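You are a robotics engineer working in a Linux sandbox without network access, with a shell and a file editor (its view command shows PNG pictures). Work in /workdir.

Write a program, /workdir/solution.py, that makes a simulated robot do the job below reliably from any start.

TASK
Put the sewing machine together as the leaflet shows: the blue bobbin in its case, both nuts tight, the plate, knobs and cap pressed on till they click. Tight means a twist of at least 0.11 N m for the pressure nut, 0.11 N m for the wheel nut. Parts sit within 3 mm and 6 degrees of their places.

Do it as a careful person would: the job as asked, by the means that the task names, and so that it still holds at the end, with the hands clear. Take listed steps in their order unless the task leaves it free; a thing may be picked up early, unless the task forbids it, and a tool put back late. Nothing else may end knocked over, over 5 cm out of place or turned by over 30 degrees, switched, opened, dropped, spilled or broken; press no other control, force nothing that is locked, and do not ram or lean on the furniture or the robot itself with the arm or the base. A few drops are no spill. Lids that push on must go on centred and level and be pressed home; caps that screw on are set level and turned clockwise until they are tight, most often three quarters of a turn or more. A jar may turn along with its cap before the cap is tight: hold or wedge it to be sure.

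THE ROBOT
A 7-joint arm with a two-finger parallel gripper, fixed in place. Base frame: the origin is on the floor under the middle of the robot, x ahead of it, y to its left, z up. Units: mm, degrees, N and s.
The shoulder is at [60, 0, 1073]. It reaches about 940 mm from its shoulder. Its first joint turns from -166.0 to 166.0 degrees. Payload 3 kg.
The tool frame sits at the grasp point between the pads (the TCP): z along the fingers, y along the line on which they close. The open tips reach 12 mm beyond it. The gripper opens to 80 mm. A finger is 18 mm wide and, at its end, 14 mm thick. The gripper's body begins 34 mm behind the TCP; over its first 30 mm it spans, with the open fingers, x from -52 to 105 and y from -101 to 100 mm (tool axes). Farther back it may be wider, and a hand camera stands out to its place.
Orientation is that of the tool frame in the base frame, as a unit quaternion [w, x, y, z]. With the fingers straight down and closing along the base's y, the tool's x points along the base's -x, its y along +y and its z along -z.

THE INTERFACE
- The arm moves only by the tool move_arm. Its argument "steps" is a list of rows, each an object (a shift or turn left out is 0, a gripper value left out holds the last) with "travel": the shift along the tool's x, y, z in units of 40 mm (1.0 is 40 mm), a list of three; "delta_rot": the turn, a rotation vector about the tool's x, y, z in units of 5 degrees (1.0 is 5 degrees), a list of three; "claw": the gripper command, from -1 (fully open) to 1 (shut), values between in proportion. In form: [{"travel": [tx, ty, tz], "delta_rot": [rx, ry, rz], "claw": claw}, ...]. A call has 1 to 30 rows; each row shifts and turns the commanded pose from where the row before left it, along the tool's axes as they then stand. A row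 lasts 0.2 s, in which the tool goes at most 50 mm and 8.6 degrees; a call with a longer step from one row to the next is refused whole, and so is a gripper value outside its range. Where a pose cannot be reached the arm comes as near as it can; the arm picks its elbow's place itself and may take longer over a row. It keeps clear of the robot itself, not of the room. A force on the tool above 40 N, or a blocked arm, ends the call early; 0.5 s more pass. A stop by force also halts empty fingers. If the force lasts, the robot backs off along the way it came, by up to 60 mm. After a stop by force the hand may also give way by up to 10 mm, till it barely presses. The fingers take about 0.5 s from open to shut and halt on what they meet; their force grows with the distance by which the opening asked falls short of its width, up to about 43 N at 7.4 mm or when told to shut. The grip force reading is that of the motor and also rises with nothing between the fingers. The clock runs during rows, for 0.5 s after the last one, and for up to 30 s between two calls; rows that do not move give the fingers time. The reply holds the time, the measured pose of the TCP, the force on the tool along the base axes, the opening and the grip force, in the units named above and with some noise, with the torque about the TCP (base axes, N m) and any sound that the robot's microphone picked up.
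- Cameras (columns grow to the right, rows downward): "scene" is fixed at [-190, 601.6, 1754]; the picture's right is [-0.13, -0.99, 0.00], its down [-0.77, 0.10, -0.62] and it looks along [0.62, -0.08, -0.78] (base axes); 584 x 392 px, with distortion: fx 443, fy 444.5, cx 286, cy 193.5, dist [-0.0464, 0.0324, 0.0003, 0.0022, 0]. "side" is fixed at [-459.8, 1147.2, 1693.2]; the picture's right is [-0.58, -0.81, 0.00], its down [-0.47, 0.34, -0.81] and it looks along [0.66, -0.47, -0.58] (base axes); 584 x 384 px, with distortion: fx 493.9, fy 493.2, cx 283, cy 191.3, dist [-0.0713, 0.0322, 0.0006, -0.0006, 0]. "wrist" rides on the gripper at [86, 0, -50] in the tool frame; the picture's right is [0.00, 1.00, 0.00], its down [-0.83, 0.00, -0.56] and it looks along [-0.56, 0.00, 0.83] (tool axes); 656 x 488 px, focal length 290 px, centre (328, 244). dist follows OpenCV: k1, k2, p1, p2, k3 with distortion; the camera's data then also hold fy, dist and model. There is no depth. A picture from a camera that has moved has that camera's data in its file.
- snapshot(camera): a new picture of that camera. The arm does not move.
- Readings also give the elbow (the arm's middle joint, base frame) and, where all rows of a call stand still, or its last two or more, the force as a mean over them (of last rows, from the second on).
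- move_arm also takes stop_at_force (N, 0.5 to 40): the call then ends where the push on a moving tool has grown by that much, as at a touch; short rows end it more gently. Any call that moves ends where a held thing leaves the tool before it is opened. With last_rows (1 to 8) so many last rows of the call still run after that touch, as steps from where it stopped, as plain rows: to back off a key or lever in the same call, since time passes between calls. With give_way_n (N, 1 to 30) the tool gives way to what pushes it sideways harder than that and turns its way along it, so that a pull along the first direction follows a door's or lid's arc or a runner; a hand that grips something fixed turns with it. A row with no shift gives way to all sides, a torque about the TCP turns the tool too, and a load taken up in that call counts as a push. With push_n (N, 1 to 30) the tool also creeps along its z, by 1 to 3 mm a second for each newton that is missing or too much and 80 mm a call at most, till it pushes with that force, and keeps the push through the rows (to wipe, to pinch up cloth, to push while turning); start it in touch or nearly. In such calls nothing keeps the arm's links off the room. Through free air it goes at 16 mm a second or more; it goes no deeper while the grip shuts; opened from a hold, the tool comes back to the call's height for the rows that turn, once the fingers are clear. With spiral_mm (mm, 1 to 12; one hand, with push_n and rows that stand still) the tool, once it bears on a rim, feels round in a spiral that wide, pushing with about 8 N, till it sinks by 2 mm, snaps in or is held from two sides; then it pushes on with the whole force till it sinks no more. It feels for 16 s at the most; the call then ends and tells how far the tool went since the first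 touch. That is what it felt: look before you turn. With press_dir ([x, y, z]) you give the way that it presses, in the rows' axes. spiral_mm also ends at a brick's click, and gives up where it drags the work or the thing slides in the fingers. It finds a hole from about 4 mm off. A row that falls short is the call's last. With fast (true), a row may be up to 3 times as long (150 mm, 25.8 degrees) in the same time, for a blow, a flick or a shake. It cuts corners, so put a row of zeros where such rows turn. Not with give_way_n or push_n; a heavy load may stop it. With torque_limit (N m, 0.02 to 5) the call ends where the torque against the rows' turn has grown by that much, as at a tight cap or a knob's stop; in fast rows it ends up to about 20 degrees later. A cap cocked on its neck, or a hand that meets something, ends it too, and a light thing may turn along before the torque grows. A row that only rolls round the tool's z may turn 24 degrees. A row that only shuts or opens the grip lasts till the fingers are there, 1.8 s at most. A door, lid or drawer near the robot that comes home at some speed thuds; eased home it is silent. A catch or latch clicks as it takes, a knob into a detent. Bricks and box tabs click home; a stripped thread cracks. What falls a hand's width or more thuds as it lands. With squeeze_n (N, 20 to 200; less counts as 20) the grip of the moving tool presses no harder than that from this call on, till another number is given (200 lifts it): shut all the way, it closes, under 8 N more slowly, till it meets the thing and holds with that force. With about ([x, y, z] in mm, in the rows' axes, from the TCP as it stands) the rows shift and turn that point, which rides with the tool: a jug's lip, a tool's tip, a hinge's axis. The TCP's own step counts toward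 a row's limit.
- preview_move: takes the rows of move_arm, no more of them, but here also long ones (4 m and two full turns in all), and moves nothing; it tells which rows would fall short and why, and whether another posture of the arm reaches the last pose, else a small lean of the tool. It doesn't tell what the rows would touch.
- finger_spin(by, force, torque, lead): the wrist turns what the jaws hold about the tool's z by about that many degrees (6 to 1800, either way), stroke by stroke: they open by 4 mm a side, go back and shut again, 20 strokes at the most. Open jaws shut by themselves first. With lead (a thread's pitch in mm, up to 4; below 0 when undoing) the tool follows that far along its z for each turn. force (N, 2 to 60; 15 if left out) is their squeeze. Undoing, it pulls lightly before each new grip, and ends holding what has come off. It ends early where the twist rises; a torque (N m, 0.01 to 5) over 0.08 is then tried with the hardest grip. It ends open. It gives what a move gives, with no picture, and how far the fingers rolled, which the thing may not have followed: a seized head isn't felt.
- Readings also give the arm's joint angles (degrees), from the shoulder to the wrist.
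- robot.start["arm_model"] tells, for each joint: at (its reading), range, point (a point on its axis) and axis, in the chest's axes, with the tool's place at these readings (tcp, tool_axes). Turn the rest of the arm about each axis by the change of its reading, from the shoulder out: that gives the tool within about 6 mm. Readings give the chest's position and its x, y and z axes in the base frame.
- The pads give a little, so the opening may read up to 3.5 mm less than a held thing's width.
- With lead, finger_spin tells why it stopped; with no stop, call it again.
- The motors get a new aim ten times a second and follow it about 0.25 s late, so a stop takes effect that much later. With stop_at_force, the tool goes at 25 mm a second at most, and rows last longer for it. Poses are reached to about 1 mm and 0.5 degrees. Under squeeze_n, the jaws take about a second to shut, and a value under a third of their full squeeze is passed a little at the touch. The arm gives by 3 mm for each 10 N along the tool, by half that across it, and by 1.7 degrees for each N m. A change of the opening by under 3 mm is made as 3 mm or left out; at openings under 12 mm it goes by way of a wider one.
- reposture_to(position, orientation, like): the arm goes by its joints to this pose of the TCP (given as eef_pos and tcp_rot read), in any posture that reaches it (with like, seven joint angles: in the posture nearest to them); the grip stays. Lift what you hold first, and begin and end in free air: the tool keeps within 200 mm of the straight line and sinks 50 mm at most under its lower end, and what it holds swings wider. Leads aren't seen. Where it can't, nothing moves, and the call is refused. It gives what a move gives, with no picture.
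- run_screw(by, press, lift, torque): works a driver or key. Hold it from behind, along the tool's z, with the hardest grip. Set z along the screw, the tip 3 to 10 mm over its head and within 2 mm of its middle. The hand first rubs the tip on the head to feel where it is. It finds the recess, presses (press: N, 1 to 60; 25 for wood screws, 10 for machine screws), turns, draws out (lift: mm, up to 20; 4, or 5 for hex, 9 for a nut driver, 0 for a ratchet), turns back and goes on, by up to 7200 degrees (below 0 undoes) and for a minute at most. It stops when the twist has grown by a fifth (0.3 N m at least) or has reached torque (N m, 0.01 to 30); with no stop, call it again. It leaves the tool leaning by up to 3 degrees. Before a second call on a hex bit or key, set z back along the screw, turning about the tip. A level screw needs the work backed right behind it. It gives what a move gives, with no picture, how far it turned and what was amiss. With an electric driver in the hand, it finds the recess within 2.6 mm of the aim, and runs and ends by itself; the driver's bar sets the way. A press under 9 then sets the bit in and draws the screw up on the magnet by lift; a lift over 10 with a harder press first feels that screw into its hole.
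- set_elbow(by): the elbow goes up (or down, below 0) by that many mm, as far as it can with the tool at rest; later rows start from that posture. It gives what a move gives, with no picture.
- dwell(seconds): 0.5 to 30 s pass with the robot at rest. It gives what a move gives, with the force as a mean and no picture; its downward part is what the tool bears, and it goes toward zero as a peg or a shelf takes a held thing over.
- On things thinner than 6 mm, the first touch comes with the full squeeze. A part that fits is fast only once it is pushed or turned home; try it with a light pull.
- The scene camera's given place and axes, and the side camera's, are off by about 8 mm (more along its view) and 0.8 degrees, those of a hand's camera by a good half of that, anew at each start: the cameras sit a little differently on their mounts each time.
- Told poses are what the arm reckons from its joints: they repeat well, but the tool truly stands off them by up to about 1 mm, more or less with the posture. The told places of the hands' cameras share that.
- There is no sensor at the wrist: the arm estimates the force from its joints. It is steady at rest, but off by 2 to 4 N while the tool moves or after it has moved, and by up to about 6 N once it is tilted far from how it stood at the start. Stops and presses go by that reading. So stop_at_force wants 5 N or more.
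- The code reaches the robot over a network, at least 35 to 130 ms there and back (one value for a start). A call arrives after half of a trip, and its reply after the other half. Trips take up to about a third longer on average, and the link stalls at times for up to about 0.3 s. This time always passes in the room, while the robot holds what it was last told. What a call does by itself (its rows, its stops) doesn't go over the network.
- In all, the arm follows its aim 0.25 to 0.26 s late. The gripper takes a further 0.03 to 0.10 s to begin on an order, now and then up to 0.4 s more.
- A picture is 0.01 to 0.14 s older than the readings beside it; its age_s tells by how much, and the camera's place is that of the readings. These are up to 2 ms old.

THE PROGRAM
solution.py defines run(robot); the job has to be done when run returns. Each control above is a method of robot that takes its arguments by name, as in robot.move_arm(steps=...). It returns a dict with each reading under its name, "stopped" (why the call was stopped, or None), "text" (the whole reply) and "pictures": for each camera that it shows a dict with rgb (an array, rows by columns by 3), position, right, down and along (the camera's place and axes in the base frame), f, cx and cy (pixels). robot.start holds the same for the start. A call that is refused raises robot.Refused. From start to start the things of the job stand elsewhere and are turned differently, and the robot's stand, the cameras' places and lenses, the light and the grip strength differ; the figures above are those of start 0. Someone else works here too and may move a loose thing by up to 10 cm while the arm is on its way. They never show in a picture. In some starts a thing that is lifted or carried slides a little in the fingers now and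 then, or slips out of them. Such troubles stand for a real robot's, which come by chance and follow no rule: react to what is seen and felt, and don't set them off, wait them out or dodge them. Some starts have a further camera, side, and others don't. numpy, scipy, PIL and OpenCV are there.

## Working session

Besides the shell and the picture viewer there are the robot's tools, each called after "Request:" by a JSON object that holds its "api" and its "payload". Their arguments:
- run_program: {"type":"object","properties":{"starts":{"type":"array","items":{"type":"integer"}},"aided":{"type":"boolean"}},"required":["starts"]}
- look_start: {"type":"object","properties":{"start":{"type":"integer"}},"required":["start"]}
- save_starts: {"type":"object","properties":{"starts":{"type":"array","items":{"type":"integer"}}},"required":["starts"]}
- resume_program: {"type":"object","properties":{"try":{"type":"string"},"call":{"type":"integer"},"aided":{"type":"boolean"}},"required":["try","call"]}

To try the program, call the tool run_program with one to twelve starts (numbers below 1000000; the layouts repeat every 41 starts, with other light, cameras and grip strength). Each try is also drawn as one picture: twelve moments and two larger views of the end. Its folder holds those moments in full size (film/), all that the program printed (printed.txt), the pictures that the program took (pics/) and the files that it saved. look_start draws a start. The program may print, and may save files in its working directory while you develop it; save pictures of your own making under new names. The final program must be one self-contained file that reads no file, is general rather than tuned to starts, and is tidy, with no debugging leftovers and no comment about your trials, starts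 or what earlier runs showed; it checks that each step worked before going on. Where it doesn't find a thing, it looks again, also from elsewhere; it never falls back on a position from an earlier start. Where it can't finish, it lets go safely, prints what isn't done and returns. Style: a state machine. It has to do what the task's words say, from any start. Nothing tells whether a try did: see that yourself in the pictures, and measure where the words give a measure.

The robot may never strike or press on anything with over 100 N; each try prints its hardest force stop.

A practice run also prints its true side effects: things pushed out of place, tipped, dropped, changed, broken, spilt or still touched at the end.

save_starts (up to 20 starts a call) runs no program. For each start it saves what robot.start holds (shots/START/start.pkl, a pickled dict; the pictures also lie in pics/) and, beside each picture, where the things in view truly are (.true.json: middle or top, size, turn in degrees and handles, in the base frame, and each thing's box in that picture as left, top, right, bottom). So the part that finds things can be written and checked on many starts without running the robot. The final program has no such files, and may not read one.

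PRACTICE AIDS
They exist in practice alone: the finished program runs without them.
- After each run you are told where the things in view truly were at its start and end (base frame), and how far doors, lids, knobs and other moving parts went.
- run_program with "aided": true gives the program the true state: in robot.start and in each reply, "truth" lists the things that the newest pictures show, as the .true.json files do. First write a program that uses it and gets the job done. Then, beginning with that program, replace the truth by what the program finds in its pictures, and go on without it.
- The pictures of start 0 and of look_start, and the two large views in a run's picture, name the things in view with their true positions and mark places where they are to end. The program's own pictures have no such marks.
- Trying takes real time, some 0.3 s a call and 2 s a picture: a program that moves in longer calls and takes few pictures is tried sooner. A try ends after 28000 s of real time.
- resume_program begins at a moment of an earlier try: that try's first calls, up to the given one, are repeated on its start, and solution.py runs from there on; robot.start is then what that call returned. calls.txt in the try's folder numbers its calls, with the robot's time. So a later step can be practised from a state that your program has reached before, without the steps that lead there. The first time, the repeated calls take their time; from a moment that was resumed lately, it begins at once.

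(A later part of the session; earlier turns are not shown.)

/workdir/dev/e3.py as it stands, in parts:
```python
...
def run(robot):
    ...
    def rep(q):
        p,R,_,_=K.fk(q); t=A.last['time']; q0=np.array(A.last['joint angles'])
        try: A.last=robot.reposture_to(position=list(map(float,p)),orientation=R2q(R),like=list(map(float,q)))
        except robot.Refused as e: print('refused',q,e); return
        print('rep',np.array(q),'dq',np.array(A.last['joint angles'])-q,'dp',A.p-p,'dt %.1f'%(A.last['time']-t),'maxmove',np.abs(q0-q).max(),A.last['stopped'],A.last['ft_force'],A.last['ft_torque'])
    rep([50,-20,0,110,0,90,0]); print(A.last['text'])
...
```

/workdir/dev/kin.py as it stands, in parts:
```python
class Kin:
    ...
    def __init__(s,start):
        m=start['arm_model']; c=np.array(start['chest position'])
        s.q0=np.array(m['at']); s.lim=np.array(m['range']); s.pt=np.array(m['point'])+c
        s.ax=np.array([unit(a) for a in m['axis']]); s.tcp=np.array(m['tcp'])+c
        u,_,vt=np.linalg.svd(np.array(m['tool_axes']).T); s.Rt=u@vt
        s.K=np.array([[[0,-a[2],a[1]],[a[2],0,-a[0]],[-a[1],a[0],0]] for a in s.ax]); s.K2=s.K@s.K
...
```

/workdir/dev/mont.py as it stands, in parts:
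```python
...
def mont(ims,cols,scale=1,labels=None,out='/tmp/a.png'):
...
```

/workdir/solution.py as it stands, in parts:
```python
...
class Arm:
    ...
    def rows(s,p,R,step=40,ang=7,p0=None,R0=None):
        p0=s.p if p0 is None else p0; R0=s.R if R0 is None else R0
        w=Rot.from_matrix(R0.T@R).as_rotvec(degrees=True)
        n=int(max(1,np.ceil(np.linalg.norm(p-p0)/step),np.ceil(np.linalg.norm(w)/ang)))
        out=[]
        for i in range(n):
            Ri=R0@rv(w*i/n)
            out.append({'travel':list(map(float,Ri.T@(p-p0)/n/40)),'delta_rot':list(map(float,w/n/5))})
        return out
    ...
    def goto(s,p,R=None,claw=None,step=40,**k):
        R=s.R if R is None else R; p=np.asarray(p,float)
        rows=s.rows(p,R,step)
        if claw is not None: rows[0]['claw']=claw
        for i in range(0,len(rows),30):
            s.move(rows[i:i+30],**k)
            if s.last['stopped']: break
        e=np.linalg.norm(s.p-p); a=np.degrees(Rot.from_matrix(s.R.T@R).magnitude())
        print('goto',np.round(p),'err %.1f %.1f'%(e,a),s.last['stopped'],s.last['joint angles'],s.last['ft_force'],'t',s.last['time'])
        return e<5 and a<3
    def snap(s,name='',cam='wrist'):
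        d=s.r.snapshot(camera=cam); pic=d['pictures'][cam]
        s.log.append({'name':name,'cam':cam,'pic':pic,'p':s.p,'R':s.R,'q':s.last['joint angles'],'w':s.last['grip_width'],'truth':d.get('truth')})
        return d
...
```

```bash
mkdir -p /workdir/src && cd /workdir && cat > src/a_head.py <<'EOF'
"""Put the sewing machine together in the order of its leaflet.

Lengths are in mm, angles in degrees, poses are 4 x 4 matrices. Once the machine is found,
all poses are in its frame: the origin lies on the table under the middle of its base,
x points to the hand wheel's end, y to the back and z up.
"""
from dataclasses import dataclass

import cv2
import numpy as np
from scipy.optimize import least_squares
from scipy.spatial.transform import Rotation

X, Y, Z = np.eye(3)


class Trouble(Exception):
    """A step did not go as it should."""


# ---------------------------------------------------------------- geometry

def unit(v):
    v = np.asarray(v, float)
    return v / np.linalg.norm(v, axis=-1, keepdims=True)


def pose(position=(0, 0, 0), axes=np.eye(3)):
    T = np.eye(4)
    T[:3, :3], T[:3, 3] = axes, position
    return T


def turn(vector):
    """The pose that is turned about the origin by this rotation vector."""
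    return pose(axes=Rotation.from_rotvec(np.array(vector, float), degrees=True).as_matrix())


def turn_of(T):
    return Rotation.from_matrix(T[..., :3, :3]).as_rotvec(degrees=True)


def square(axes):
    u, _, vt = np.linalg.svd(axes)
    return u @ vt


def aimed(position, z, x):
    """The pose at a position with its z along z and its x as near to x as can be."""
    z = unit(z)
    x = unit(np.asarray(x, float) - z * np.dot(x, z))
    return pose(position, np.column_stack([x, np.cross(z, x), z]))


def carry(T, points):
    return np.asarray(points, float) @ T[:3, :3].T + T[:3, 3]


def between(A, B, share):
    step = turn(turn_of(inv(A) @ B) * share)
    return pose(A[:3, 3] + (B[:3, 3] - A[:3, 3]) * share, (A @ step)[:3, :3])


def lattice(*spans):
    return np.stack(np.meshgrid(*spans, indexing="ij"), -1).reshape(-1, len(spans)).astype(float)


inv = np.linalg.inv
norm = np.linalg.norm

EOF
cat > src/b_model.py <<'EOF'

# ---------------------------------------------------------------- the machine and its parts

@dataclass(frozen=True, eq=False)
class Part:
    """A part's frame lies in the middle of the side that goes on first; its z points away."""
    name: str
    radius: float
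    height: float
    width: float        # where the fingers take it
    tips: float         # height of the finger tips over its foot
    leans: tuple        # of the hand against its axis, the best first
    seat: np.ndarray    # where it belongs
    entry: float        # how far over its seat it first meets the machine
    fixing: str


def upright(x, y, z):
    return pose((x, y, z))


WELL = (-154.0, -12.0)
STEEP = (0, 15, 30, 40)
PARTS = (
    Part("bobbin case", 17.5, 16, 35, 10, (-10,), upright(*WELL, 36), 16, "drop"),
    Part("wound bobbin", 10.5, 11.5, 21, 6, (-10,), upright(*WELL, 38), 14, "drop"),
    Part("cover plate", 41, 16, 26, 5, (-10,), upright(*WELL, 52), 3, "click"),
    Part("presser spring", 6.5, 20, 13, 6, STEEP, upright(-79, 6, 230), 36, "slide"),
    Part("pressure nut", 11.5, 14, 23, 2, (0,), upright(-79, 6, 250), 16, "screw"),
    Part("stitch knob", 19, 22, 38, 5, STEEP, aimed((114, -35, 125), -Y, Z), 14, "click"),
    Part("tension knob", 14, 20, 28, 5, STEEP, aimed((-77, -27.5, 165), -Y, Z), 14, "click"),
    Part("hand wheel", 52, 36, 32, 15, STEEP + (45,), aimed((162, 0, 200), X, Z), 46, "slide"),
    Part("wheel nut", 16, 17, 32, 2, STEEP + (45,), aimed((198, 0, 200), X, Z), 10, "screw"),
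    Part("empty bobbin", 10.5, 11.5, 21, 2, STEEP, upright(117, 0, 240), 13, "slide"),
    Part("thread reel", 15.5, 44, 31, 24, STEEP, upright(24, 0, 227.7), 56.3, "slide"),
    Part("reel cap", 13, 15, 26, 2, STEEP, upright(24, 0, 271.7), 12.3, "click"),
)


def block(x0, x1, y0, y1, z0, z1):
    """An obstacle: its middle, its half sizes, and a radius added all round in x and y."""
    return [(x0 + x1) / 2, (y0 + y1) / 2, (z0 + z1) / 2, (x1 - x0) / 2, (y1 - y0) / 2, (z1 - z0) / 2, 0]


def post(x, y, radius, z0, z1):
    return [x, y, (z0 + z1) / 2, 0, 0, (z1 - z0) / 2, radius]


TABLE = block(-600, 660, -275, 460, -60, 0)
MACHINE = [
    block(-205, 205, -100, 100, 0, 27),        # base
    block(-192, 192, -88, 88, 0, 55),          # bed
    block(-105, -54, -27, 27, 120, 230),       # head
    block(-100, -62, -26, 16, 55, 120),        # needle and presser foot
    block(-63, -51, -42, -26, 205, 225),       # take-up lever
    block(-54, 162, -35, 35, 178, 222),        # arm
    block(-54, 162, -24, 24, 165, 235),
    block(72, 162, -36, 36, 55, 200),          # column
    block(162, 208, -6, 6, 194, 206),          # shaft
    block(-81, -73, -42, -27, 161, 169),       # knob spindles
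    block(110, 118, -50, -35, 121, 129),
    post(-79, 6, 3, 230, 266),
    post(24, 0, 3, 228, 284),
    post(117, 0, 3, 235, 253),
]
ROOM = [
    block(-530, -280, 150, 400, 0, 270),       # leaflet
    block(-280, -70, 190, 400, 0, 270),
    block(640, 900, -900, 900, -700, 2000),    # walls
    block(-900, 900, 445, 900, -700, 2000),
]


def outline_block(part, T):
    """The obstacle that a part is at this pose."""
    if T[2, 2] > 0.95:
        return post(T[0, 3], T[1, 3], part.radius, T[2, 3], T[2, 3] + part.height)
    half = np.abs(T[:3, 2]) * part.height / 2 + np.sqrt(np.maximum(1 - T[:3, 2] ** 2, 0)) * part.radius
    return [*carry(T, Z * part.height / 2), *half, 0]


def grip_pose(part, lean):
    """The tool in the frame of a part that it holds; leaning above 0 lifts the camera."""
    s, c = np.sin(np.radians(lean)), np.cos(np.radians(lean))
    pad = part.tips + 8 * c + 9 * abs(s)
    return aimed((0, 0, pad), (s, 0, -c), (c, 0, s)) @ pose((0, 0, -4))

EOF
cat > src/c_kin.py <<'EOF'

# ---------------------------------------------------------------- kinematics and clearance

def shell(x0, x1, y0, y1, z0, z1, radius):
    """Balls (x, y, z, radius) that line the inside of a box."""
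    spans = [np.linspace(a + radius, b - radius, int(np.ceil((b - a - 2 * radius) / (2.2 * radius))) + 1)
             for a, b in ((x0, x1), (y0, y1), (z0, z1))]
    points = lattice(*spans)
    outer = ((points == points.min(0)) | (points == points.max(0))).any(1)
    return np.column_stack([points[outer], np.full(outer.sum(), radius)])


HAND = np.vstack([
    shell(-26, 26, -101, 101, -60, -34, 7),
    shell(-32, 32, -103, 103, -126, -56, 14),
    shell(-52, -26, -26, 26, -100, -34, 6),      # block opposite the camera
    shell(64, 105, -26, 26, -78, -34, 7),        # camera
    shell(28, 84, -16, 16, -112, -62, 14),       # its bracket
])
FINGER = np.vstack([shell(-9, 9, 0, 14, -8, 12, 3), shell(-10, 10, 0, 20, -22, -6, 4), shell(-10, 10, 0, 26, -36, -20, 5)])
# Link, middle (from the shoulder, with all joints at zero) and radius.
ARM = np.array([
    (3, 0, 0, 100, 60), (3, 0, 0, 170, 60), (3, 0, 0, 240, 60),
    (3, 82.5, -55, 316, 60), (3, 82.5, 0, 316, 60), (3, 82.5, 55, 316, 60),
    (5, 0, 0, 390, 60), (5, 0, 0, 440, 60), (5, 0, 0, 490, 60), (5, 0, 25, 540, 52),
    (5, 0, 60, 580, 45), (5, 0, 80, 620, 40), (5, 0, 85, 660, 42), (5, 0, 70, 700, 58),
    (6, 0, 0, 700, 56), (6, -45, 0, 700, 52), (6, -88, 0, 680, 52), (6, -88, 0, 730, 50),
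    (7, -88, 0, 772, 50), (7, -88, 0, 790, 47),
])


def fingers(opening):
    one = FINGER + (0, opening / 2, 0, 0)
    return np.vstack([one, one * (1, -1, 1, 1)])


def gap(points, radii, obstacles):
    """The least distance from each set of balls (sets x balls x 3) to the obstacles."""
    least = np.full(points.shape[:-1], np.inf, np.float32)
    x, y, z = np.moveaxis(points.astype(np.float32), -1, 0)
    for cx, cy, cz, hx, hy, hz, rim in np.array(obstacles, np.float32):
        flat = np.hypot(np.maximum(np.abs(x - cx) - hx, 0), np.maximum(np.abs(y - cy) - hy, 0))
        np.minimum(least, np.hypot(np.maximum(flat - rim, 0), np.maximum(np.abs(z - cz) - hz, 0)), out=least)
    return (least - radii).min(-1)


def tool_gap(tools, balls, obstacles):
    """The same for balls that ride with the tool, at each of its poses."""
    points = balls[:, :3] @ tools[:, :3, :3].transpose(0, 2, 1) + tools[:, None, :3, 3]
    return gap(points, balls[:, 3], obstacles)


class Kinematics:
    """The arm model, for many postures at once, in the frame that `origin` gives in the base."""

    def __init__(self, start, origin):
        model = start["arm_model"]
        chest = inv(origin) @ pose(start["chest position"], square(np.array(start["chest axes"]).T))
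        self.low, self.high = np.array(model["range"]).T
        self.points = carry(chest, model["point"])
        self.axes = unit(model["axis"]) @ chest[:3, :3].T
        at_zero = self.links(-np.array([model["at"]]))[0]
        self.tool = at_zero[7] @ chest @ pose(model["tcp"], square(np.array(model["tool_axes"]).T))
        self.points = np.array([carry(T, p) for T, p in zip(at_zero, self.points)])
        self.axes = np.array([T[:3, :3] @ a for T, a in zip(at_zero, self.axes)])
        self.shoulder = self.points[0]
        self.ahead = chest[:3, :3]
        self.balls = ARM[:, 1:4] @ self.ahead.T + self.shoulder

    def links(self, q):
        """How far each link is displaced by these joint angles."""
        K = np.cross(np.eye(3), self.axes[:, None])
        angle = np.radians(q)[..., None, None]
        steps = np.zeros((len(q), 7, 4, 4))
        steps[..., :3, :3] = np.eye(3) + np.sin(angle) * K + (1 - np.cos(angle)) * (K @ K)
        steps[..., :3, 3] = self.points - (steps[..., :3, :3] @ self.points[..., None])[..., 0]
        steps[..., 3, 3] = 1
        links = [np.tile(np.eye(4), (len(q), 1, 1))]
        for j in range(7):
            links.append(links[-1] @ steps[:, j])
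        return np.stack(links, 1)

    def forward(self, q):
        return self.links(np.atleast_2d(q))[:, 7] @ self.tool

    def jacobian(self, q):
        links = self.links(q)
        tools = links[:, 7] @ self.tool
        axes = (links[:, :7, :3, :3] @ self.axes[..., None])[..., 0]
        points = (links[:, :7, :3, :3] @ self.points[..., None])[..., 0] + links[:, :7, :3, 3]
        columns = np.concatenate([np.cross(axes, tools[:, None, :3, 3] - points), 200 * axes], -1)
        return tools, columns.transpose(0, 2, 1)

    def strain(self, q):
        """How awkward a posture is: near the joints' ends, stretched, or with the elbow aside."""
        near = np.maximum(25 - np.minimum(q - self.low, self.high - q), 0) / 12
        stretched = np.maximum(55 - q[..., 3], 0) / 15
        return (near ** 2).sum(-1) + stretched ** 2 + (q[..., 2] / 70) ** 2 + (q[..., 4] / 160) ** 2

    def solve(self, goals, q, rounds=20, relax=0):
        """Joint angles for the goals, from the seeds q; the first `relax` rounds also ease the posture."""
        q = np.array(q, float)
        low, high = self.low + 4, self.high - 4
        low[3] = 28
        for n in range(rounds + 1):
            tools, J = self.jacobian(q)
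            twist = np.radians(turn_of(goals[:, :3, :3] @ tools[:, :3, :3].transpose(0, 2, 1)))
            miss = np.column_stack([goals[:, :3, 3] - tools[:, :3, 3], 200 * twist])
            size = norm(miss, axis=1)
            if n == rounds or (n >= relax and size.max() < 0.05):
                return q, size < 0.5
            miss *= np.minimum(1, 120 / (size + 1e-9))[:, None]
            ease = np.zeros_like(q)
            if n < relax:
                slope = self.strain(q[:, None] + np.eye(7)) - self.strain(q[:, None] - np.eye(7))
                ease = np.radians(np.clip(-120 * slope, -6, 6))
            free = np.ones_like(q)
            for _ in range(2):
                Jf = J * free[:, None]
                rest = miss[..., None] - Jf @ ease[..., None]
                Jt = Jf.transpose(0, 2, 1)
                step = np.degrees((Jt @ np.linalg.solve(Jf @ Jt + 60 * np.eye(6), rest))[..., 0] + ease * free)
                free = free * ~(((q <= low) & (step < 0)) | ((q >= high) & (step > 0)))
            q = np.clip(q + step * free, low, high)

    def postures(self, goals):
        """Easy postures for the goals: which goal each one reaches, and its joint angles."""
        local = (goals[:, :3, 3] - 200 * goals[:, :3, 2] - self.shoulder) @ self.ahead
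        bearing = np.degrees(np.arctan2(local[:, 1], local[:, 0]))
        seeds = np.array([(-0.7 * j3, 15, j3, 100, j5, 100, j7) for j3, j5 in ((0, 0), (35, -70), (-35, 70))
                          for j7 in (-150, -45, 60)], float)
        index = np.repeat(np.arange(len(goals)), len(seeds))
        q = np.tile(seeds, (len(goals), 1))
        q[:, 0] += bearing[index]
        q, reached = self.solve(goals[index], q, rounds=36, relax=24)
        index, q = index[reached], q[reached]
        _, distinct = np.unique(np.column_stack([index, np.round(q / 25)]), axis=0, return_index=True)
        return index[distinct], q[distinct]

    def arm_gap(self, q, obstacles):
        links = self.links(q)[:, ARM[:, 0].astype(int)]
        points = (links[..., :3, :3] @ self.balls[..., None])[..., 0] + links[..., :3, 3]
        return gap(points, ARM[:, 4], obstacles)

    def follow(self, tracks, obstacles):
        """For tracks of tool poses (tracks x poses): which can be gone through, from what posture, at what cost."""
        index, first = self.postures(tracks[:, -1])
        if not len(index):
            return index, first, np.zeros(0)
        q, cost, good = first, np.zeros(len(index)), np.ones(len(index), bool)
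        for k in reversed(range(tracks.shape[1])):
            before = q
            q, reached = self.solve(tracks[index, k], q)
            room = self.arm_gap(q, obstacles)
            good &= reached & (room > 12) & (np.abs(q - before).max(1) < 45)
            cost = np.maximum(cost, self.strain(q) + (np.maximum(45 - room, 0) / 15) ** 2)
        return index[good], q[good], cost[good]

EOF
cat > dev/truthlay.py <<'EOF'
import glob,json,pickle
LAY=pickle.load(open('/workdir/dev/lay.pkl','rb'))
def layout(s):
    st=pickle.load(open(f'/workdir/shots/{s}/start.pkl','rb'))
    th={}
    for f in glob.glob(f'/workdir/shots/{s}/pics/*.true.json'):
        for t in json.load(open(f))['things']: th[t['name']]=t
    c,yaw=LAY[s%41]
    if 'sewing machine' in th: c=th['sewing machine']['centre']; yaw=th['sewing machine']['yaw']
    M=pose((c[0],c[1],730))@turn(Z*yaw)
    loose={p:inv(M)@pose((*th[p.name]['centre'][:2],730))@turn(Z*th[p.name]['yaw']) for p in PARTS if p.name in th}
    return st,M,loose
EOF
cat > dev/t1.py <<'EOF'
import time
for f in ('a_head','b_model','c_kin'): exec(open(f'/workdir/src/{f}.py').read())
exec(open('/workdir/dev/truthlay.py').read())
np.set_printoptions(suppress=True,precision=1,linewidth=200)
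print(len(HAND),len(FINGER))
for s in range(41):
    st,M,loose=layout(s); K=Kinematics(st,M); line=f'{s:2d} {len(loose)} '
    t=time.time(); done=[]
    for p in PARTS:
        res=[]
        for lean in p.leans:
            G=grip_pose(p,lean); yaws=np.arange(0,360,15) if p.leans!=(-10,) else [180]
            tr=np.array([[p.seat@pose(Z*h)@turn(Z*y)@G for h in (p.entry+40,p.entry,0 if p.fixing!='drop' else 9)] for y in yaws])
            ob=MACHINE+ROOM+[TABLE]+done
            g=np.min([tool_gap(tr[:,k],HAND,ob) for k in range(3)],0); tr=tr[g>3]
            c=K.follow(tr,ob)[2] if len(tr) else []
            res.append('%.0f'%c.min() if len(c) else '-')
        done.append(outline_block(p,p.seat))
        line+=' '+p.name[:2]+p.name.split()[1][0]+':'+','.join(res)
    print(line,'%.1fs'%(time.time()-t))
EOF
OMP_NUM_THREADS=1 python dev/t1.py
```

```text
290 64
 0 12  boc:2 wob:2 cop:2 prs:0,0,0,0 prn:0 stk:4,1,1,0 tek:3,1,1,0 haw:-,-,1,0,0 whn:-,-,0,0,0 emb:0,0,0,0 thr:0,0,0,0 rec:0,0,0,0 2.5s
 1 12  boc:2 wob:2 cop:2 prs:0,0,0,0 prn:0 stk:2,1,1,0 tek:3,1,1,1 haw:-,4,0,0,0 whn:-,1,0,0,0 emb:0,0,0,1 thr:0,0,0,0 rec:0,0,0,0 2.4s
 2 12  boc:3 wob:3 cop:3 prs:0,0,0,0 prn:0 stk:4,2,1,1 tek:3,1,1,0 haw:-,0,0,0,0 whn:-,0,0,0,0 emb:0,0,0,0 thr:0,0,0,0 rec:0,0,0,0 2.5s
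 3 12  boc:5 wob:5 cop:5 prs:0,0,0,0 prn:0 stk:4,3,2,1 tek:1,1,0,0 haw:0,0,0,0,0 whn:0,0,0,0,0 emb:0,0,0,0 thr:0,0,0,0 rec:0,0,0,0 2.3s
 4 12  boc:2 wob:2 cop:2 prs:0,0,0,0 prn:0 stk:2,1,1,0 tek:3,1,1,1 haw:-,4,0,0,0 whn:-,1,0,0,0 emb:0,0,0,1 thr:0,0,0,0 rec:0,0,0,0 2.4s
 5 12  boc:3 wob:3 cop:3 prs:0,0,0,0 prn:0 stk:4,2,1,1 tek:3,1,1,0 haw:-,-,0,0,0 whn:-,-,0,0,0 emb:0,0,0,0 thr:0,0,0,0 rec:0,0,0,0 2.3s
 6 12  boc:3 wob:3 cop:3 prs:0,0,0,0 prn:0 stk:4,2,1,1 tek:2,1,1,0 haw:1,0,0,0,0 whn:0,0,0,0,0 emb:0,0,0,0 thr:0,0,0,0 rec:0,0,0,0 2.4s
 7 12  boc:2 wob:2 cop:2 prs:0,0,0,0 prn:0 stk:1,1,1,0 tek:4,1,1,1 haw:-,-,-,0,0 whn:-,-,-,0,0 emb:0,0,0,1 thr:0,0,0,0 rec:0,0,0,0 2.3s
 8 12  boc:2 wob:2 cop:2 prs:0,0,0,0 prn:0 stk:2,1,1,0 tek:3,1,1,1 haw:-,4,0,0,0 whn:-,1,0,0,0 emb:0,0,0,1 thr:0,0,0,0 rec:0,0,0,0 2.4s
 9 12  boc:3 wob:3 cop:3 prs:0,0,0,0 prn:0 stk:4,3,1,1 tek:3,1,1,0 haw:-,1,0,0,0 whn:-,0,0,0,0 emb:0,0,0,0 thr:0,0,0,0 rec:0,0,0,0 2.3s
10 12  boc:2 wob:2 cop:2 prs:0,0,0,0 prn:0 stk:3,1,1,0 tek:4,1,1,1 haw:-,-,-,0,0 whn:-,-,-,0,0 emb:0,0,0,0 thr:0,0,0,0 rec:0,0,0,0 2.4s
11 12  boc:3 wob:3 cop:3 prs:0,0,0,0 prn:0 stk:3,1,1,0 tek:2,1,1,0 haw:1,0,0,0,0 whn:0,0,0,0,0 emb:0,0,0,0 thr:0,0,0,0 rec:0,0,0,0 2.6s
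12 12  boc:3 wob:3 cop:3 prs:0,0,0,0 prn:0 stk:3,3,1,1 tek:1,1,0,0 haw:0,0,0,0,0 whn:0,0,0,0,0 emb:0,0,0,0 thr:0,0,0,0 rec:0,0,0,0 2.3s
13 12  boc:4 wob:4 cop:4 prs:0,0,0,0 prn:0 stk:3,3,3,1 tek:1,1,0,0 haw:0,0,0,0,0 whn:0,0,0,0,0 emb:0,0,0,0 thr:0,0,0,0 rec:0,0,0,0 2.3s
14 12  boc:2 wob:2 cop:2 prs:0,0,0,0 prn:0 stk:1,1,1,0 tek:4,1,1,1 haw:-,-,-,0,0 whn:-,-,-,0,0 emb:0,0,0,1 thr:0,0,0,0 rec:0,0,0,0 2.4s
15 12  boc:2 wob:2 cop:2 prs:0,0,0,0 prn:0 stk:4,1,1,0 tek:3,1,1,0 haw:-,-,1,0,0 whn:-,-,0,0,0 emb:0,0,0,0 thr:0,0,0,0 rec:0,0,0,0 2.3s
16 12  boc:2 wob:2 cop:2 prs:0,0,0,0 prn:0 stk:1,1,1,0 tek:3,1,1,1 haw:-,-,0,0,0 whn:-,-,0,0,0 emb:0,0,0,0 thr:0,0,0,0 rec:0,0,0,0 2.4s
17 12  boc:3 wob:3 cop:3 prs:0,0,0,0 prn:0 stk:4,4,1,1 tek:2,1,1,0 haw:-,0,0,0,0 whn:2,0,0,0,0 emb:0,0,0,0 thr:0,0,0,0 rec:0,0,0,0 2.4s
18 12  boc:2 wob:2 cop:2 prs:0,0,0,0 prn:0 stk:2,1,1,0 tek:3,1,1,1 haw:-,4,0,0,0 whn:-,1,0,0,0 emb:0,0,0,1 thr:0,0,0,0 rec:0,0,0,0 2.6s
19 12  boc:2 wob:2 cop:2 prs:0,0,0,0 prn:0 stk:4,1,1,0 tek:3,1,1,0 haw:-,-,0,0,0 whn:-,2,0,0,0 emb:0,0,0,0 thr:0,0,0,0 rec:0,0,0,0 2.5s
20 12  boc:3 wob:3 cop:3 prs:0,0,0,0 prn:0 stk:3,2,1,1 tek:3,1,1,0 haw:0,0,0,0,0 whn:0,0,0,0,0 emb:0,0,0,0 thr:0,0,0,0 rec:0,0,0,0 2.4s
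21 12  boc:4 wob:4 cop:4 prs:0,0,0,0 prn:0 stk:3,3,2,1 tek:1,1,0,0 haw:0,0,0,0,0 whn:0,0,0,0,0 emb:0,0,0,0 thr:0,0,0,0 rec:0,0,0,0 2.3s
22 12  boc:3 wob:3 cop:3 prs:0,0,0,0 prn:0 stk:4,2,1,1 tek:3,1,1,0 haw:-,0,0,0,0 whn:-,0,0,0,0 emb:0,0,0,0 thr:0,0,0,0 rec:0,0,0,0 2.4s
23 12  boc:5 wob:5 cop:5 prs:0,0,0,0 prn:0 stk:4,3,2,1 tek:1,1,0,0 haw:0,0,0,0,0 whn:0,0,0,0,0 emb:0,0,0,0 thr:0,0,0,0 rec:0,0,0,0 2.4s
24 12  boc:3 wob:3 cop:3 prs:0,0,0,0 prn:0 stk:3,2,1,1 tek:3,1,1,0 haw:0,0,0,0,0 whn:0,0,0,0,0 emb:0,0,0,0 thr:0,0,0,0 rec:0,0,0,0 2.5s
25 12  boc:2 wob:2 cop:2 prs:0,0,0,0 prn:0 stk:3,1,1,0 tek:4,2,1,1 haw:-,-,0,0,0 whn:-,-,0,0,0 emb:0,0,0,0 thr:0,0,0,0 rec:0,0,0,0 2.3s
26 12  boc:3 wob:3 cop:3 prs:0,0,0,0 prn:0 stk:4,2,1,1 tek:2,1,1,0 haw:1,0,0,0,0 whn:0,0,0,0,0 emb:0,0,0,0 thr:0,0,0,0 rec:0,0,0,0 2.6s
27 12  boc:3 wob:3 cop:3 prs:0,0,0,0 prn:0 stk:3,3,1,1 tek:2,1,0,0 haw:0,0,0,0,0 whn:0,0,0,0,0 emb:0,0,0,0 thr:0,0,0,0 rec:0,0,0,0 2.7s
28 12  boc:3 wob:3 cop:3 prs:0,0,0,0 prn:0 stk:4,4,1,1 tek:2,1,1,0 haw:0,0,0,0,0 whn:0,0,0,0,0 emb:0,0,0,0 thr:0,0,0,0 rec:0,0,0,0 2.3s
29 12  boc:3 wob:3 cop:3 prs:0,0,0,0 prn:0 stk:3,2,1,1 tek:2,1,1,0 haw:0,0,0,0,0 whn:0,0,0,0,0 emb:0,0,0,0 thr:0,0,0,0 rec:0,0,0,0 2.5s
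30 12  boc:2 wob:2 cop:2 prs:0,0,0,0 prn:0 stk:1,1,0,0 tek:3,1,1,1 haw:-,-,0,0,0 whn:-,2,0,0,0 emb:0,0,0,0 thr:0,0,0,0 rec:0,0,0,0 2.4s
31 12  boc:2 wob:2 cop:2 prs:0,0,0,0 prn:0 stk:2,1,1,0 tek:3,2,1,1 haw:-,0,0,0,0 whn:-,0,0,0,0 emb:0,0,0,0 thr:0,0,0,0 rec:0,0,0,0 2.4s
32 12  boc:2 wob:2 cop:2 prs:0,0,0,0 prn:0 stk:3,1,1,0 tek:4,2,1,1 haw:-,-,0,0,0 whn:-,-,0,0,0 emb:0,0,0,0 thr:0,0,0,0 rec:0,0,0,0 2.3s
33 12  boc:2 wob:2 cop:2 prs:0,0,0,0 prn:0 stk:2,1,1,0 tek:3,2,1,1 haw:-,0,0,0,0 whn:-,0,0,0,0 emb:0,0,0,0 thr:0,0,0,0 rec:0,0,0,0 2.4s
34 12  boc:2 wob:2 cop:2 prs:0,0,0,0 prn:0 stk:3,1,1,0 tek:3,2,1,1 haw:-,-,0,0,0 whn:-,-,0,0,0 emb:0,0,0,0 thr:0,0,0,0 rec:0,0,0,0 2.5s
35 12  boc:3 wob:3 cop:3 prs:0,0,0,0 prn:0 stk:3,1,1,0 tek:2,1,1,0 haw:1,0,0,0,0 whn:0,0,0,0,0 emb:0,0,0,0 thr:0,0,0,0 rec:0,0,0,0 2.4s
36 12  boc:3 wob:3 cop:3 prs:0,0,0,0 prn:0 stk:4,2,1,1 tek:3,1,1,0 haw:-,0,0,0,0 whn:-,0,0,0,0 emb:0,0,0,0 thr:0,0,0,0 rec:0,0,0,0 2.5s
37 12  boc:2 wob:2 cop:2 prs:0,0,0,0 prn:0 stk:1,1,1,0 tek:4,1,1,1 haw:-,-,-,0,0 whn:-,-,-,0,0 emb:0,0,0,1 thr:0,0,0,0 rec:0,0,0,0 2.3s
38 12  boc:3 wob:3 cop:3 prs:0,0,0,0 prn:0 stk:3,1,1,0 tek:2,1,1,0 haw:0,0,0,0,0 whn:0,0,0,0,0 emb:0,0,0,0 thr:0,0,0,0 rec:0,0,0,0 2.5s
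39 12  boc:3 wob:3 cop:3 prs:0,0,0,0 prn:0 stk:4,3,3,2 tek:2,1,0,0 haw:0,0,0,0,0 whn:0,0,0,0,0 emb:0,0,0,0 thr:0,0,0,0 rec:0,0,0,0 2.3s
40 12  boc:3 wob:3 cop:3 prs:0,0,0,0 prn:0 stk:4,2,1,1 tek:3,1,1,0 haw:-,0,0,0,0 whn:-,0,0,0,0 emb:0,0,0,0 thr:0,0,0,0 rec:0,0,0,0 2.4s
```

```bash
cd /workdir && cat > dev/t2.py <<'EOF'
import time
for f in ('a_head','b_model','c_kin'): exec(open(f'/workdir/src/{f}.py').read())
exec(open('/workdir/dev/truthlay.py').read())
np.set_printoptions(suppress=True,precision=1,linewidth=200)
for s in range(41):
    st,M,loose=layout(s); K=Kinematics(st,M); line=f'{s:2d} '
    t=time.time(); done=[]
    for p in PARTS:
        res=[]; T=loose.pop(p)
        ob=MACHINE+ROOM+done+[outline_block(a,b) for a,b in loose.items()]
        for lean in p.leans+((40,) if len(p.leans)==1 else ()):
            G=grip_pose(p,lean); yaws=np.arange(0,360,15) if p.name!='cover plate' else [90,270]
            tr=np.array([[T@pose(Z*h)@turn(Z*y)@G for h in (60,25,0)] for y in yaws])
            B=np.vstack([HAND,fingers(p.width+12)])
            g=np.min([tool_gap(tr[:,k],B,ob) for k in range(3)]+[tool_gap(tr[:,2],HAND,[TABLE])],0); tr=tr[g>3]
            c=K.follow(tr,ob+[TABLE])[2] if len(tr) else []
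            res.append('%.0f'%c.min() if len(c) else '-' if len(tr) else 'x')
        done.append(outline_block(p,p.seat))
        if any(r not in '012' for r in res): line+=' '+p.name[:2]+p.name.split()[1][0]+'(%d):'%norm(T[:2,3]-K.shoulder[:2])+','.join(res)
    print(line)
EOF
OMP_NUM_THREADS=1 python dev/t2.py
```

```text
 0  cop(827):-,0 rec(789):-,5,0,0
 1  rec(783):-,-,5,1
 2  rec(788):-,-,-,1
 3  wob(855):-,- prn(787):x,0 haw(811):-,1,0,0,0 rec(539):x,0,0,0
 4  whn(815):-,-,-,-,- rec(637):-,-,0,0
 5  boc(852):-,0 cop(691):0,- prn(755):x,0 tek(594):0,0,x,x haw(867):-,-,5,1,2 emb(797):4,0,0,0 rec(748):-,x,-,0
 6  prs(833):x,x,x,x haw(744):-,2,0,0,0
 7  cop(501):0,3 prs(555):x,0,x,x whn(777):-,4,0,0,0
 8  rec(640):-,-,0,0
 9  tek(602):x,0,0,0 haw(881):-,-,-,-,- emb(837):-,5,1,0
10  prs(745):4,1,0,0 haw(887):-,-,-,3,2
11  prs(671):x,0,0,0 emb(704):x,x,x,x
12  wob(760):x,x rec(442):x,0,1,1
13  tek(297):3,1,0,0
14  haw(799):5,0,0,0,0
15  haw(866):-,-,0,0,0 rec(727):2,-,0,0
16  tek(507):0,x,0,0 haw(813):-,-,1,0,0
17  wob(844):x,x prs(796):3,0,0,0 emb(766):x,x,1,- thr(738):-,3,0,0
18  cop(656):0,- tek(493):x,0,1,1
19  prs(800):-,0,0,0 haw(810):-,-,2,0,0
20  cop(712):x,0 emb(574):x,0,0,0
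21  prs(810):-,4,x,5 haw(780):4,0,0,0,0 whn(589):1,-,1,0,0 emb(828):-,0,0,0
22  cop(731):0,- haw(782):4,0,0,0,0 emb(823):-,0,0,0
23  wob(839):-,0 haw(787):-,3,0,0,0 thr(597):4,0,0,0
24  prs(301):3,1,0,0 stk(690):-,0,0,0 tek(319):3,1,0,0 rec(643):8,1,0,0
25  cop(516):x,x haw(839):-,-,0,0,0
26 
27  cop(791):x,x prn(562):x,1 tek(521):x,x,0,1 haw(806):-,1,0,0,0
28  prs(785):5,-,x,x rec(594):-,x,-,0
29  haw(692):-,0,0,0,0 thr(308):4,1,0,0
30  prn(477):x,4 haw(774):-,4,0,0,0 rec(709):3,0,0,0
31  cop(665):3,x stk(635):-,2,0,0
32  cop(716):1,-
33  haw(725):4,0,0,0,0
34  prn(544):x,0 haw(841):-,-,-,2,1 whn(670):-,-,-,0,1 emb(783):x,2,0,0
35 
36  prs(756):x,0,0,0
37  prn(726):4,0 tek(540):x,0,0,0 whn(809):-,-,5,1,0
38  tek(474):0,0,1,4
39  wob(722):x,x cop(604):x,x prn(366):1,3 tek(416):0,0,0,x
40  prs(584):x,0,0,0 emb(576):x,0,0,1 rec(692):-,x,x,-
```

```bash
cd /workdir && cat > dev/drawlay.py <<'EOF'
import sys
for f in ('a_head','b_model','c_kin'): exec(open(f'/workdir/src/{f}.py').read())
exec(open('/workdir/dev/truthlay.py').read())
sys.path.insert(0,'/workdir/dev'); from mont import mont
ims=[]; S=[int(a) for a in sys.argv[1:]]
for s in S:
    st,M,loose=layout(s); K=Kinematics(st,M)
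    im=np.full((300,600,3),255,np.uint8); P=lambda x,y:(int(300+x*.55),int(130-y*.55))
    for cx,cy,cz,hx,hy,hz,r in MACHINE+ROOM[:2]: cv2.rectangle(im,P(cx-hx,cy-hy),P(cx+hx,cy+hy),(120,120,120))
    for r in (780,880): cv2.circle(im,P(*K.shoulder[:2]),int(r*.55),(255,0,0))
    for i,(p,T) in enumerate(loose.items()):
        if i==2: cv2.polylines(im,[np.array([P(*carry(T,[a*30,b*28,0])[:2]) for a,b in((1,1),(1,-1),(-1,-1),(-1,1))])],True,(0,0,0)); cv2.line(im,P(*carry(T,[0,13,0])[:2]),P(*carry(T,[0,-13,0])[:2]),(0,0,255),2)
        else: cv2.circle(im,P(*T[:2,3]),int(p.radius*.55),(0,0,0))
        cv2.putText(im,p.name[:2]+p.name.split()[1][0],P(T[0,3]+p.radius,T[1,3]),0,.35,(0,0,200))
    cv2.putText(im,f'{s} sh {K.shoulder[:2].round()}',(5,290),0,.45,(200,0,0)); ims.append(im)
mont(ims,3)
EOF
python dev/drawlay.py 4 6 9 11 12 17 25 27 39 28 40 3
```

```text
(no output)
```

View /tmp/a.png

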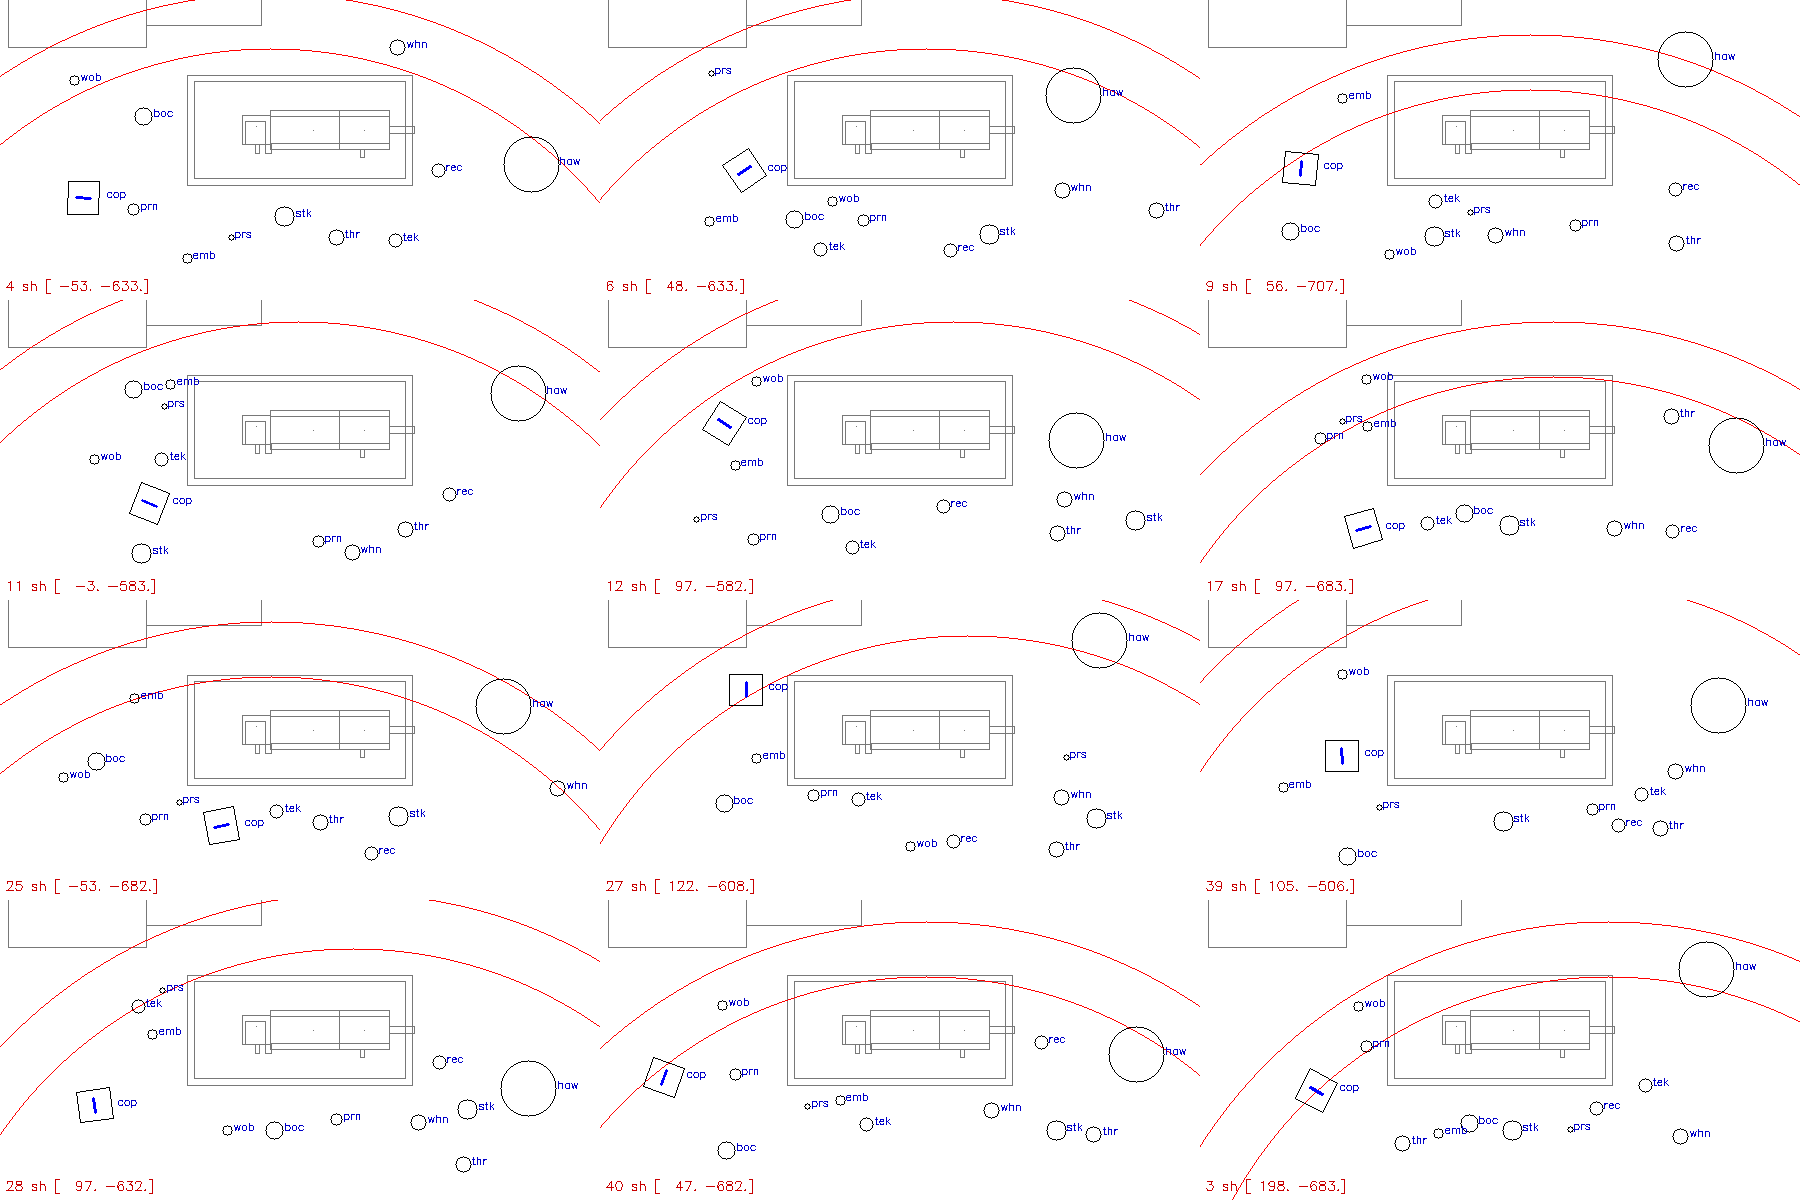

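```bash
cd /workdir && cat > src/d_arm.py <<'EOF'

# ---------------------------------------------------------------- the arm

class Arm:
    """Moves the arm, keeps track of the pose it was told, and steers round the obstacles."""

    def __init__(self, robot):
        self.robot = robot
        self.reading = robot.start
        self.origin = np.eye(4)
        self.kinematics = Kinematics(robot.start, self.origin)
        self.aim = self.tool
        self.load = np.zeros((0, 4))
        self.dice = np.random.default_rng(0)

    def work_in(self, origin):
        self.aim = inv(origin) @ self.origin @ self.aim
        self.origin = origin
        self.kinematics = Kinematics(self.robot.start, origin)

    @property
    def tool(self):
        w, x, y, z = self.reading["tcp_rot"]
        return inv(self.origin) @ pose(self.reading["eef_pos"], Rotation.from_quat([x, y, z, w]).as_matrix())

    @property
    def joints(self):
        return np.array(self.reading["joint angles"])

    @property
    def opening(self):
        return self.reading["grip_width"]

    @property
    def force(self):
        return np.array(self.reading["ft_force"]) @ self.origin[:3, :3]

    @property
    def torque(self):
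        return np.array(self.reading["ft_torque"]) @ self.origin[:3, :3]

    def send(self, rows, **options):
        self.reading = self.robot.move_arm(steps=rows, **options)
        return self.reading["stopped"]

    def glide(self, *goals, pace=20.0, swing=6.0, **options):
        """Go through the poses in straight lines, by `pace` mm a row; tells why it stopped, if it did."""
        rows = []
        for goal in goals:
            whole = inv(self.aim) @ goal
            count = int(np.ceil(max(norm(whole[:3, 3]) / pace, norm(turn_of(whole)) / swing, 1e-6)))
            stations = [between(self.aim, goal, k / count) for k in range(count + 1)]
            for here, there in zip(stations, stations[1:]):
                step = inv(here) @ there
                rows.append({"travel": (step[:3, 3] / 40).tolist(), "delta_rot": (turn_of(step) / 5).tolist()})
            self.aim = goal
        for first in range(0, len(rows), 30):
            stopped = self.send(rows[first:first + 30], **options)
            if stopped:
                self.aim = self.tool
                return stopped
        return None

    def open_to(self, width):
        self.send([{"claw": float(np.clip(1 - width / 40, -1, 1))}])

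    def shut(self, squeeze=200):
        self.send([{"claw": 1.0}, {}], squeeze_n=squeeze)

    def gaps(self, q, obstacles):
        """How much room the arm, the hand and its load have in each posture."""
        tools = self.kinematics.forward(q)
        balls = np.vstack([HAND, fingers(self.opening), self.load])
        stand = post(*self.kinematics.shoulder[:2], 110, -1500, self.kinematics.shoulder[2] + 90)
        return np.minimum(self.kinematics.arm_gap(q, obstacles), tool_gap(tools, balls, obstacles + [stand]))

    def route(self, end, obstacles):
        """Postures that lead to `end` on straight lines in joint space, with room to spare."""
        start = self.joints
        ends = np.array([start, end])
        places, room = self.kinematics.forward(ends)[:, :3, 3], self.gaps(ends, obstacles)

        def clear(a, b):
            q = np.linspace(a, b, int(np.abs((b - a) * (1, 1, 1, 1, 0.5, 0.5, 0.3)).max() / 2.5) + 3)
            away = norm(self.kinematics.forward(q)[:, None, :3, 3] - places, axis=2)
            wanted = np.minimum((np.minimum(room * 0.7, room - 1) + away * 0.15).min(1), 35)
            return all((self.gaps(q[k::4], obstacles) >= wanted[k::4]).all() for k in (2, 0, 1, 3) if k < len(q))

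        if clear(start, end):
            return [end]
        lift = np.array([0, -1, 0, -0.3, 0, 0, 0])
        for spread in np.linspace(0, 30, 200):
            noise = self.dice.normal(0, spread, (2, 7)) * (0.6, 0.5, 0.5, 0.6, 1, 1, 1)
            share = self.dice.uniform(0, 0.35, 2)
            vias = [start + (end - start) * share[0], end + (start - end) * share[1]] + noise
            vias = np.clip(vias + lift * self.dice.uniform(5, 15 + spread, (2, 1)),
                           self.kinematics.low + 12, self.kinematics.high - 12)
            if clear(start, vias[0]) and clear(vias[1], end) and clear(*vias):
                return [*vias, end]
        raise Trouble("no free way for the arm")

    def travel(self, goal, q, obstacles):
        """Go to the pose `goal` in the posture q."""
        here = self.joints
        for corner in self.route(q, obstacles):
            count = int(np.ceil(np.abs((corner - here) / (40, 30, 40, 40, 60, 60, 150)).max() + 1e-6))
            for station in np.linspace(here, corner, count + 1)[1:]:
                self.reposture(goal if np.allclose(station, q) else self.kinematics.forward(station)[0], station)
            here = corner

    def reposture(self, goal, q):
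        in_base = self.origin @ goal
        x, y, z, w = Rotation.from_matrix(in_base[:3, :3]).as_quat().tolist()
        try:
            self.reading = self.robot.reposture_to(position=in_base[:3, 3].tolist(), orientation=[w, x, y, z],
                                                   like=q.tolist())
            stopped = self.reading["stopped"]
            self.aim = self.tool if stopped else goal
        except self.robot.Refused:
            stopped = self.glide(*self.kinematics.forward(np.linspace(self.joints, q, 7)[1:-1]), goal, pace=35)
        if stopped:
            raise Trouble(f"the arm was stopped on its way: {stopped}")

EOF
cat > dev/p1.py <<'EOF'
np.set_printoptions(suppress=True,precision=1,linewidth=200)
def run(robot):
    A=Arm(robot); A.work_in(pose((403,410,730))@turn(Z*-45)); K=A.kinematics
    ob=MACHINE+ROOM+[TABLE]
    def go(T):
        i,q,c=K.follow(T[None,None],ob); k=(c+np.abs(q-A.joints).max(1)/60).argmin(); A.travel(T,q[k],ob)
    R=aimed((0,0,0),-Z,-Y)[:3,:3]
    at=lambda x,y,z: pose(np.array([24,0,284])-R@[x,y,z],R)
    go(at(-45,0,30)); A.open_to(20)
    print(A.reading['text'])
    first=True
    for x,y in [(-45,0),(-50,0),(-54,0),(-58,0),(-40,0),(-45,12),(-45,20),(-45,26),(-45,32),(-45,40),(-45,-20),(-45,-26),(-45,-32),(-45,-40),
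                (-36,50),(-32,50),(-28,50),(-24,50),(-20,50),(-28,85),(-22,85),(-16,85),(-16,98),(-16,104),
                (100,0),(106,0),(110,0),(90,0),(80,0),(70,0),(60,0),(50,0),(40,0),(90,15),(90,22),(90,28),(90,35),(90,45),(90,-22),(90,-28),(90,-35),(90,-45)]:
        if x>0 and A.tool[1,3]<0: A.glide(at(-16,0,40),at(x,y,40))
        A.glide(at(x,y,-26))
        depth=-75 if abs(y)<45 and abs(x)>44 else -62
        st=A.glide(at(x,y,depth),pace=2.5,stop_at_force=5)
        tip=carry(inv(A.tool),[24,0,284])
        print((x,y),'tip',tip,'F',A.force,st is not None,A.reading['time'])
        if first: print(A.reading['text']); first=False
        A.glide(at(x,y,-26)); print('    back err',(inv(A.aim)@A.tool)[:3,3])
        i,q,c=K.follow(A.aim[None,None],ob); A.reposture(A.aim,q[np.abs(q-A.joints).max(1).argmin()])
    A.glide(at(90,0,60))
EOF
cat src/a_head.py src/b_model.py src/c_kin.py src/d_arm.py dev/p1.py > solution.py
```

```text
(no output)
```

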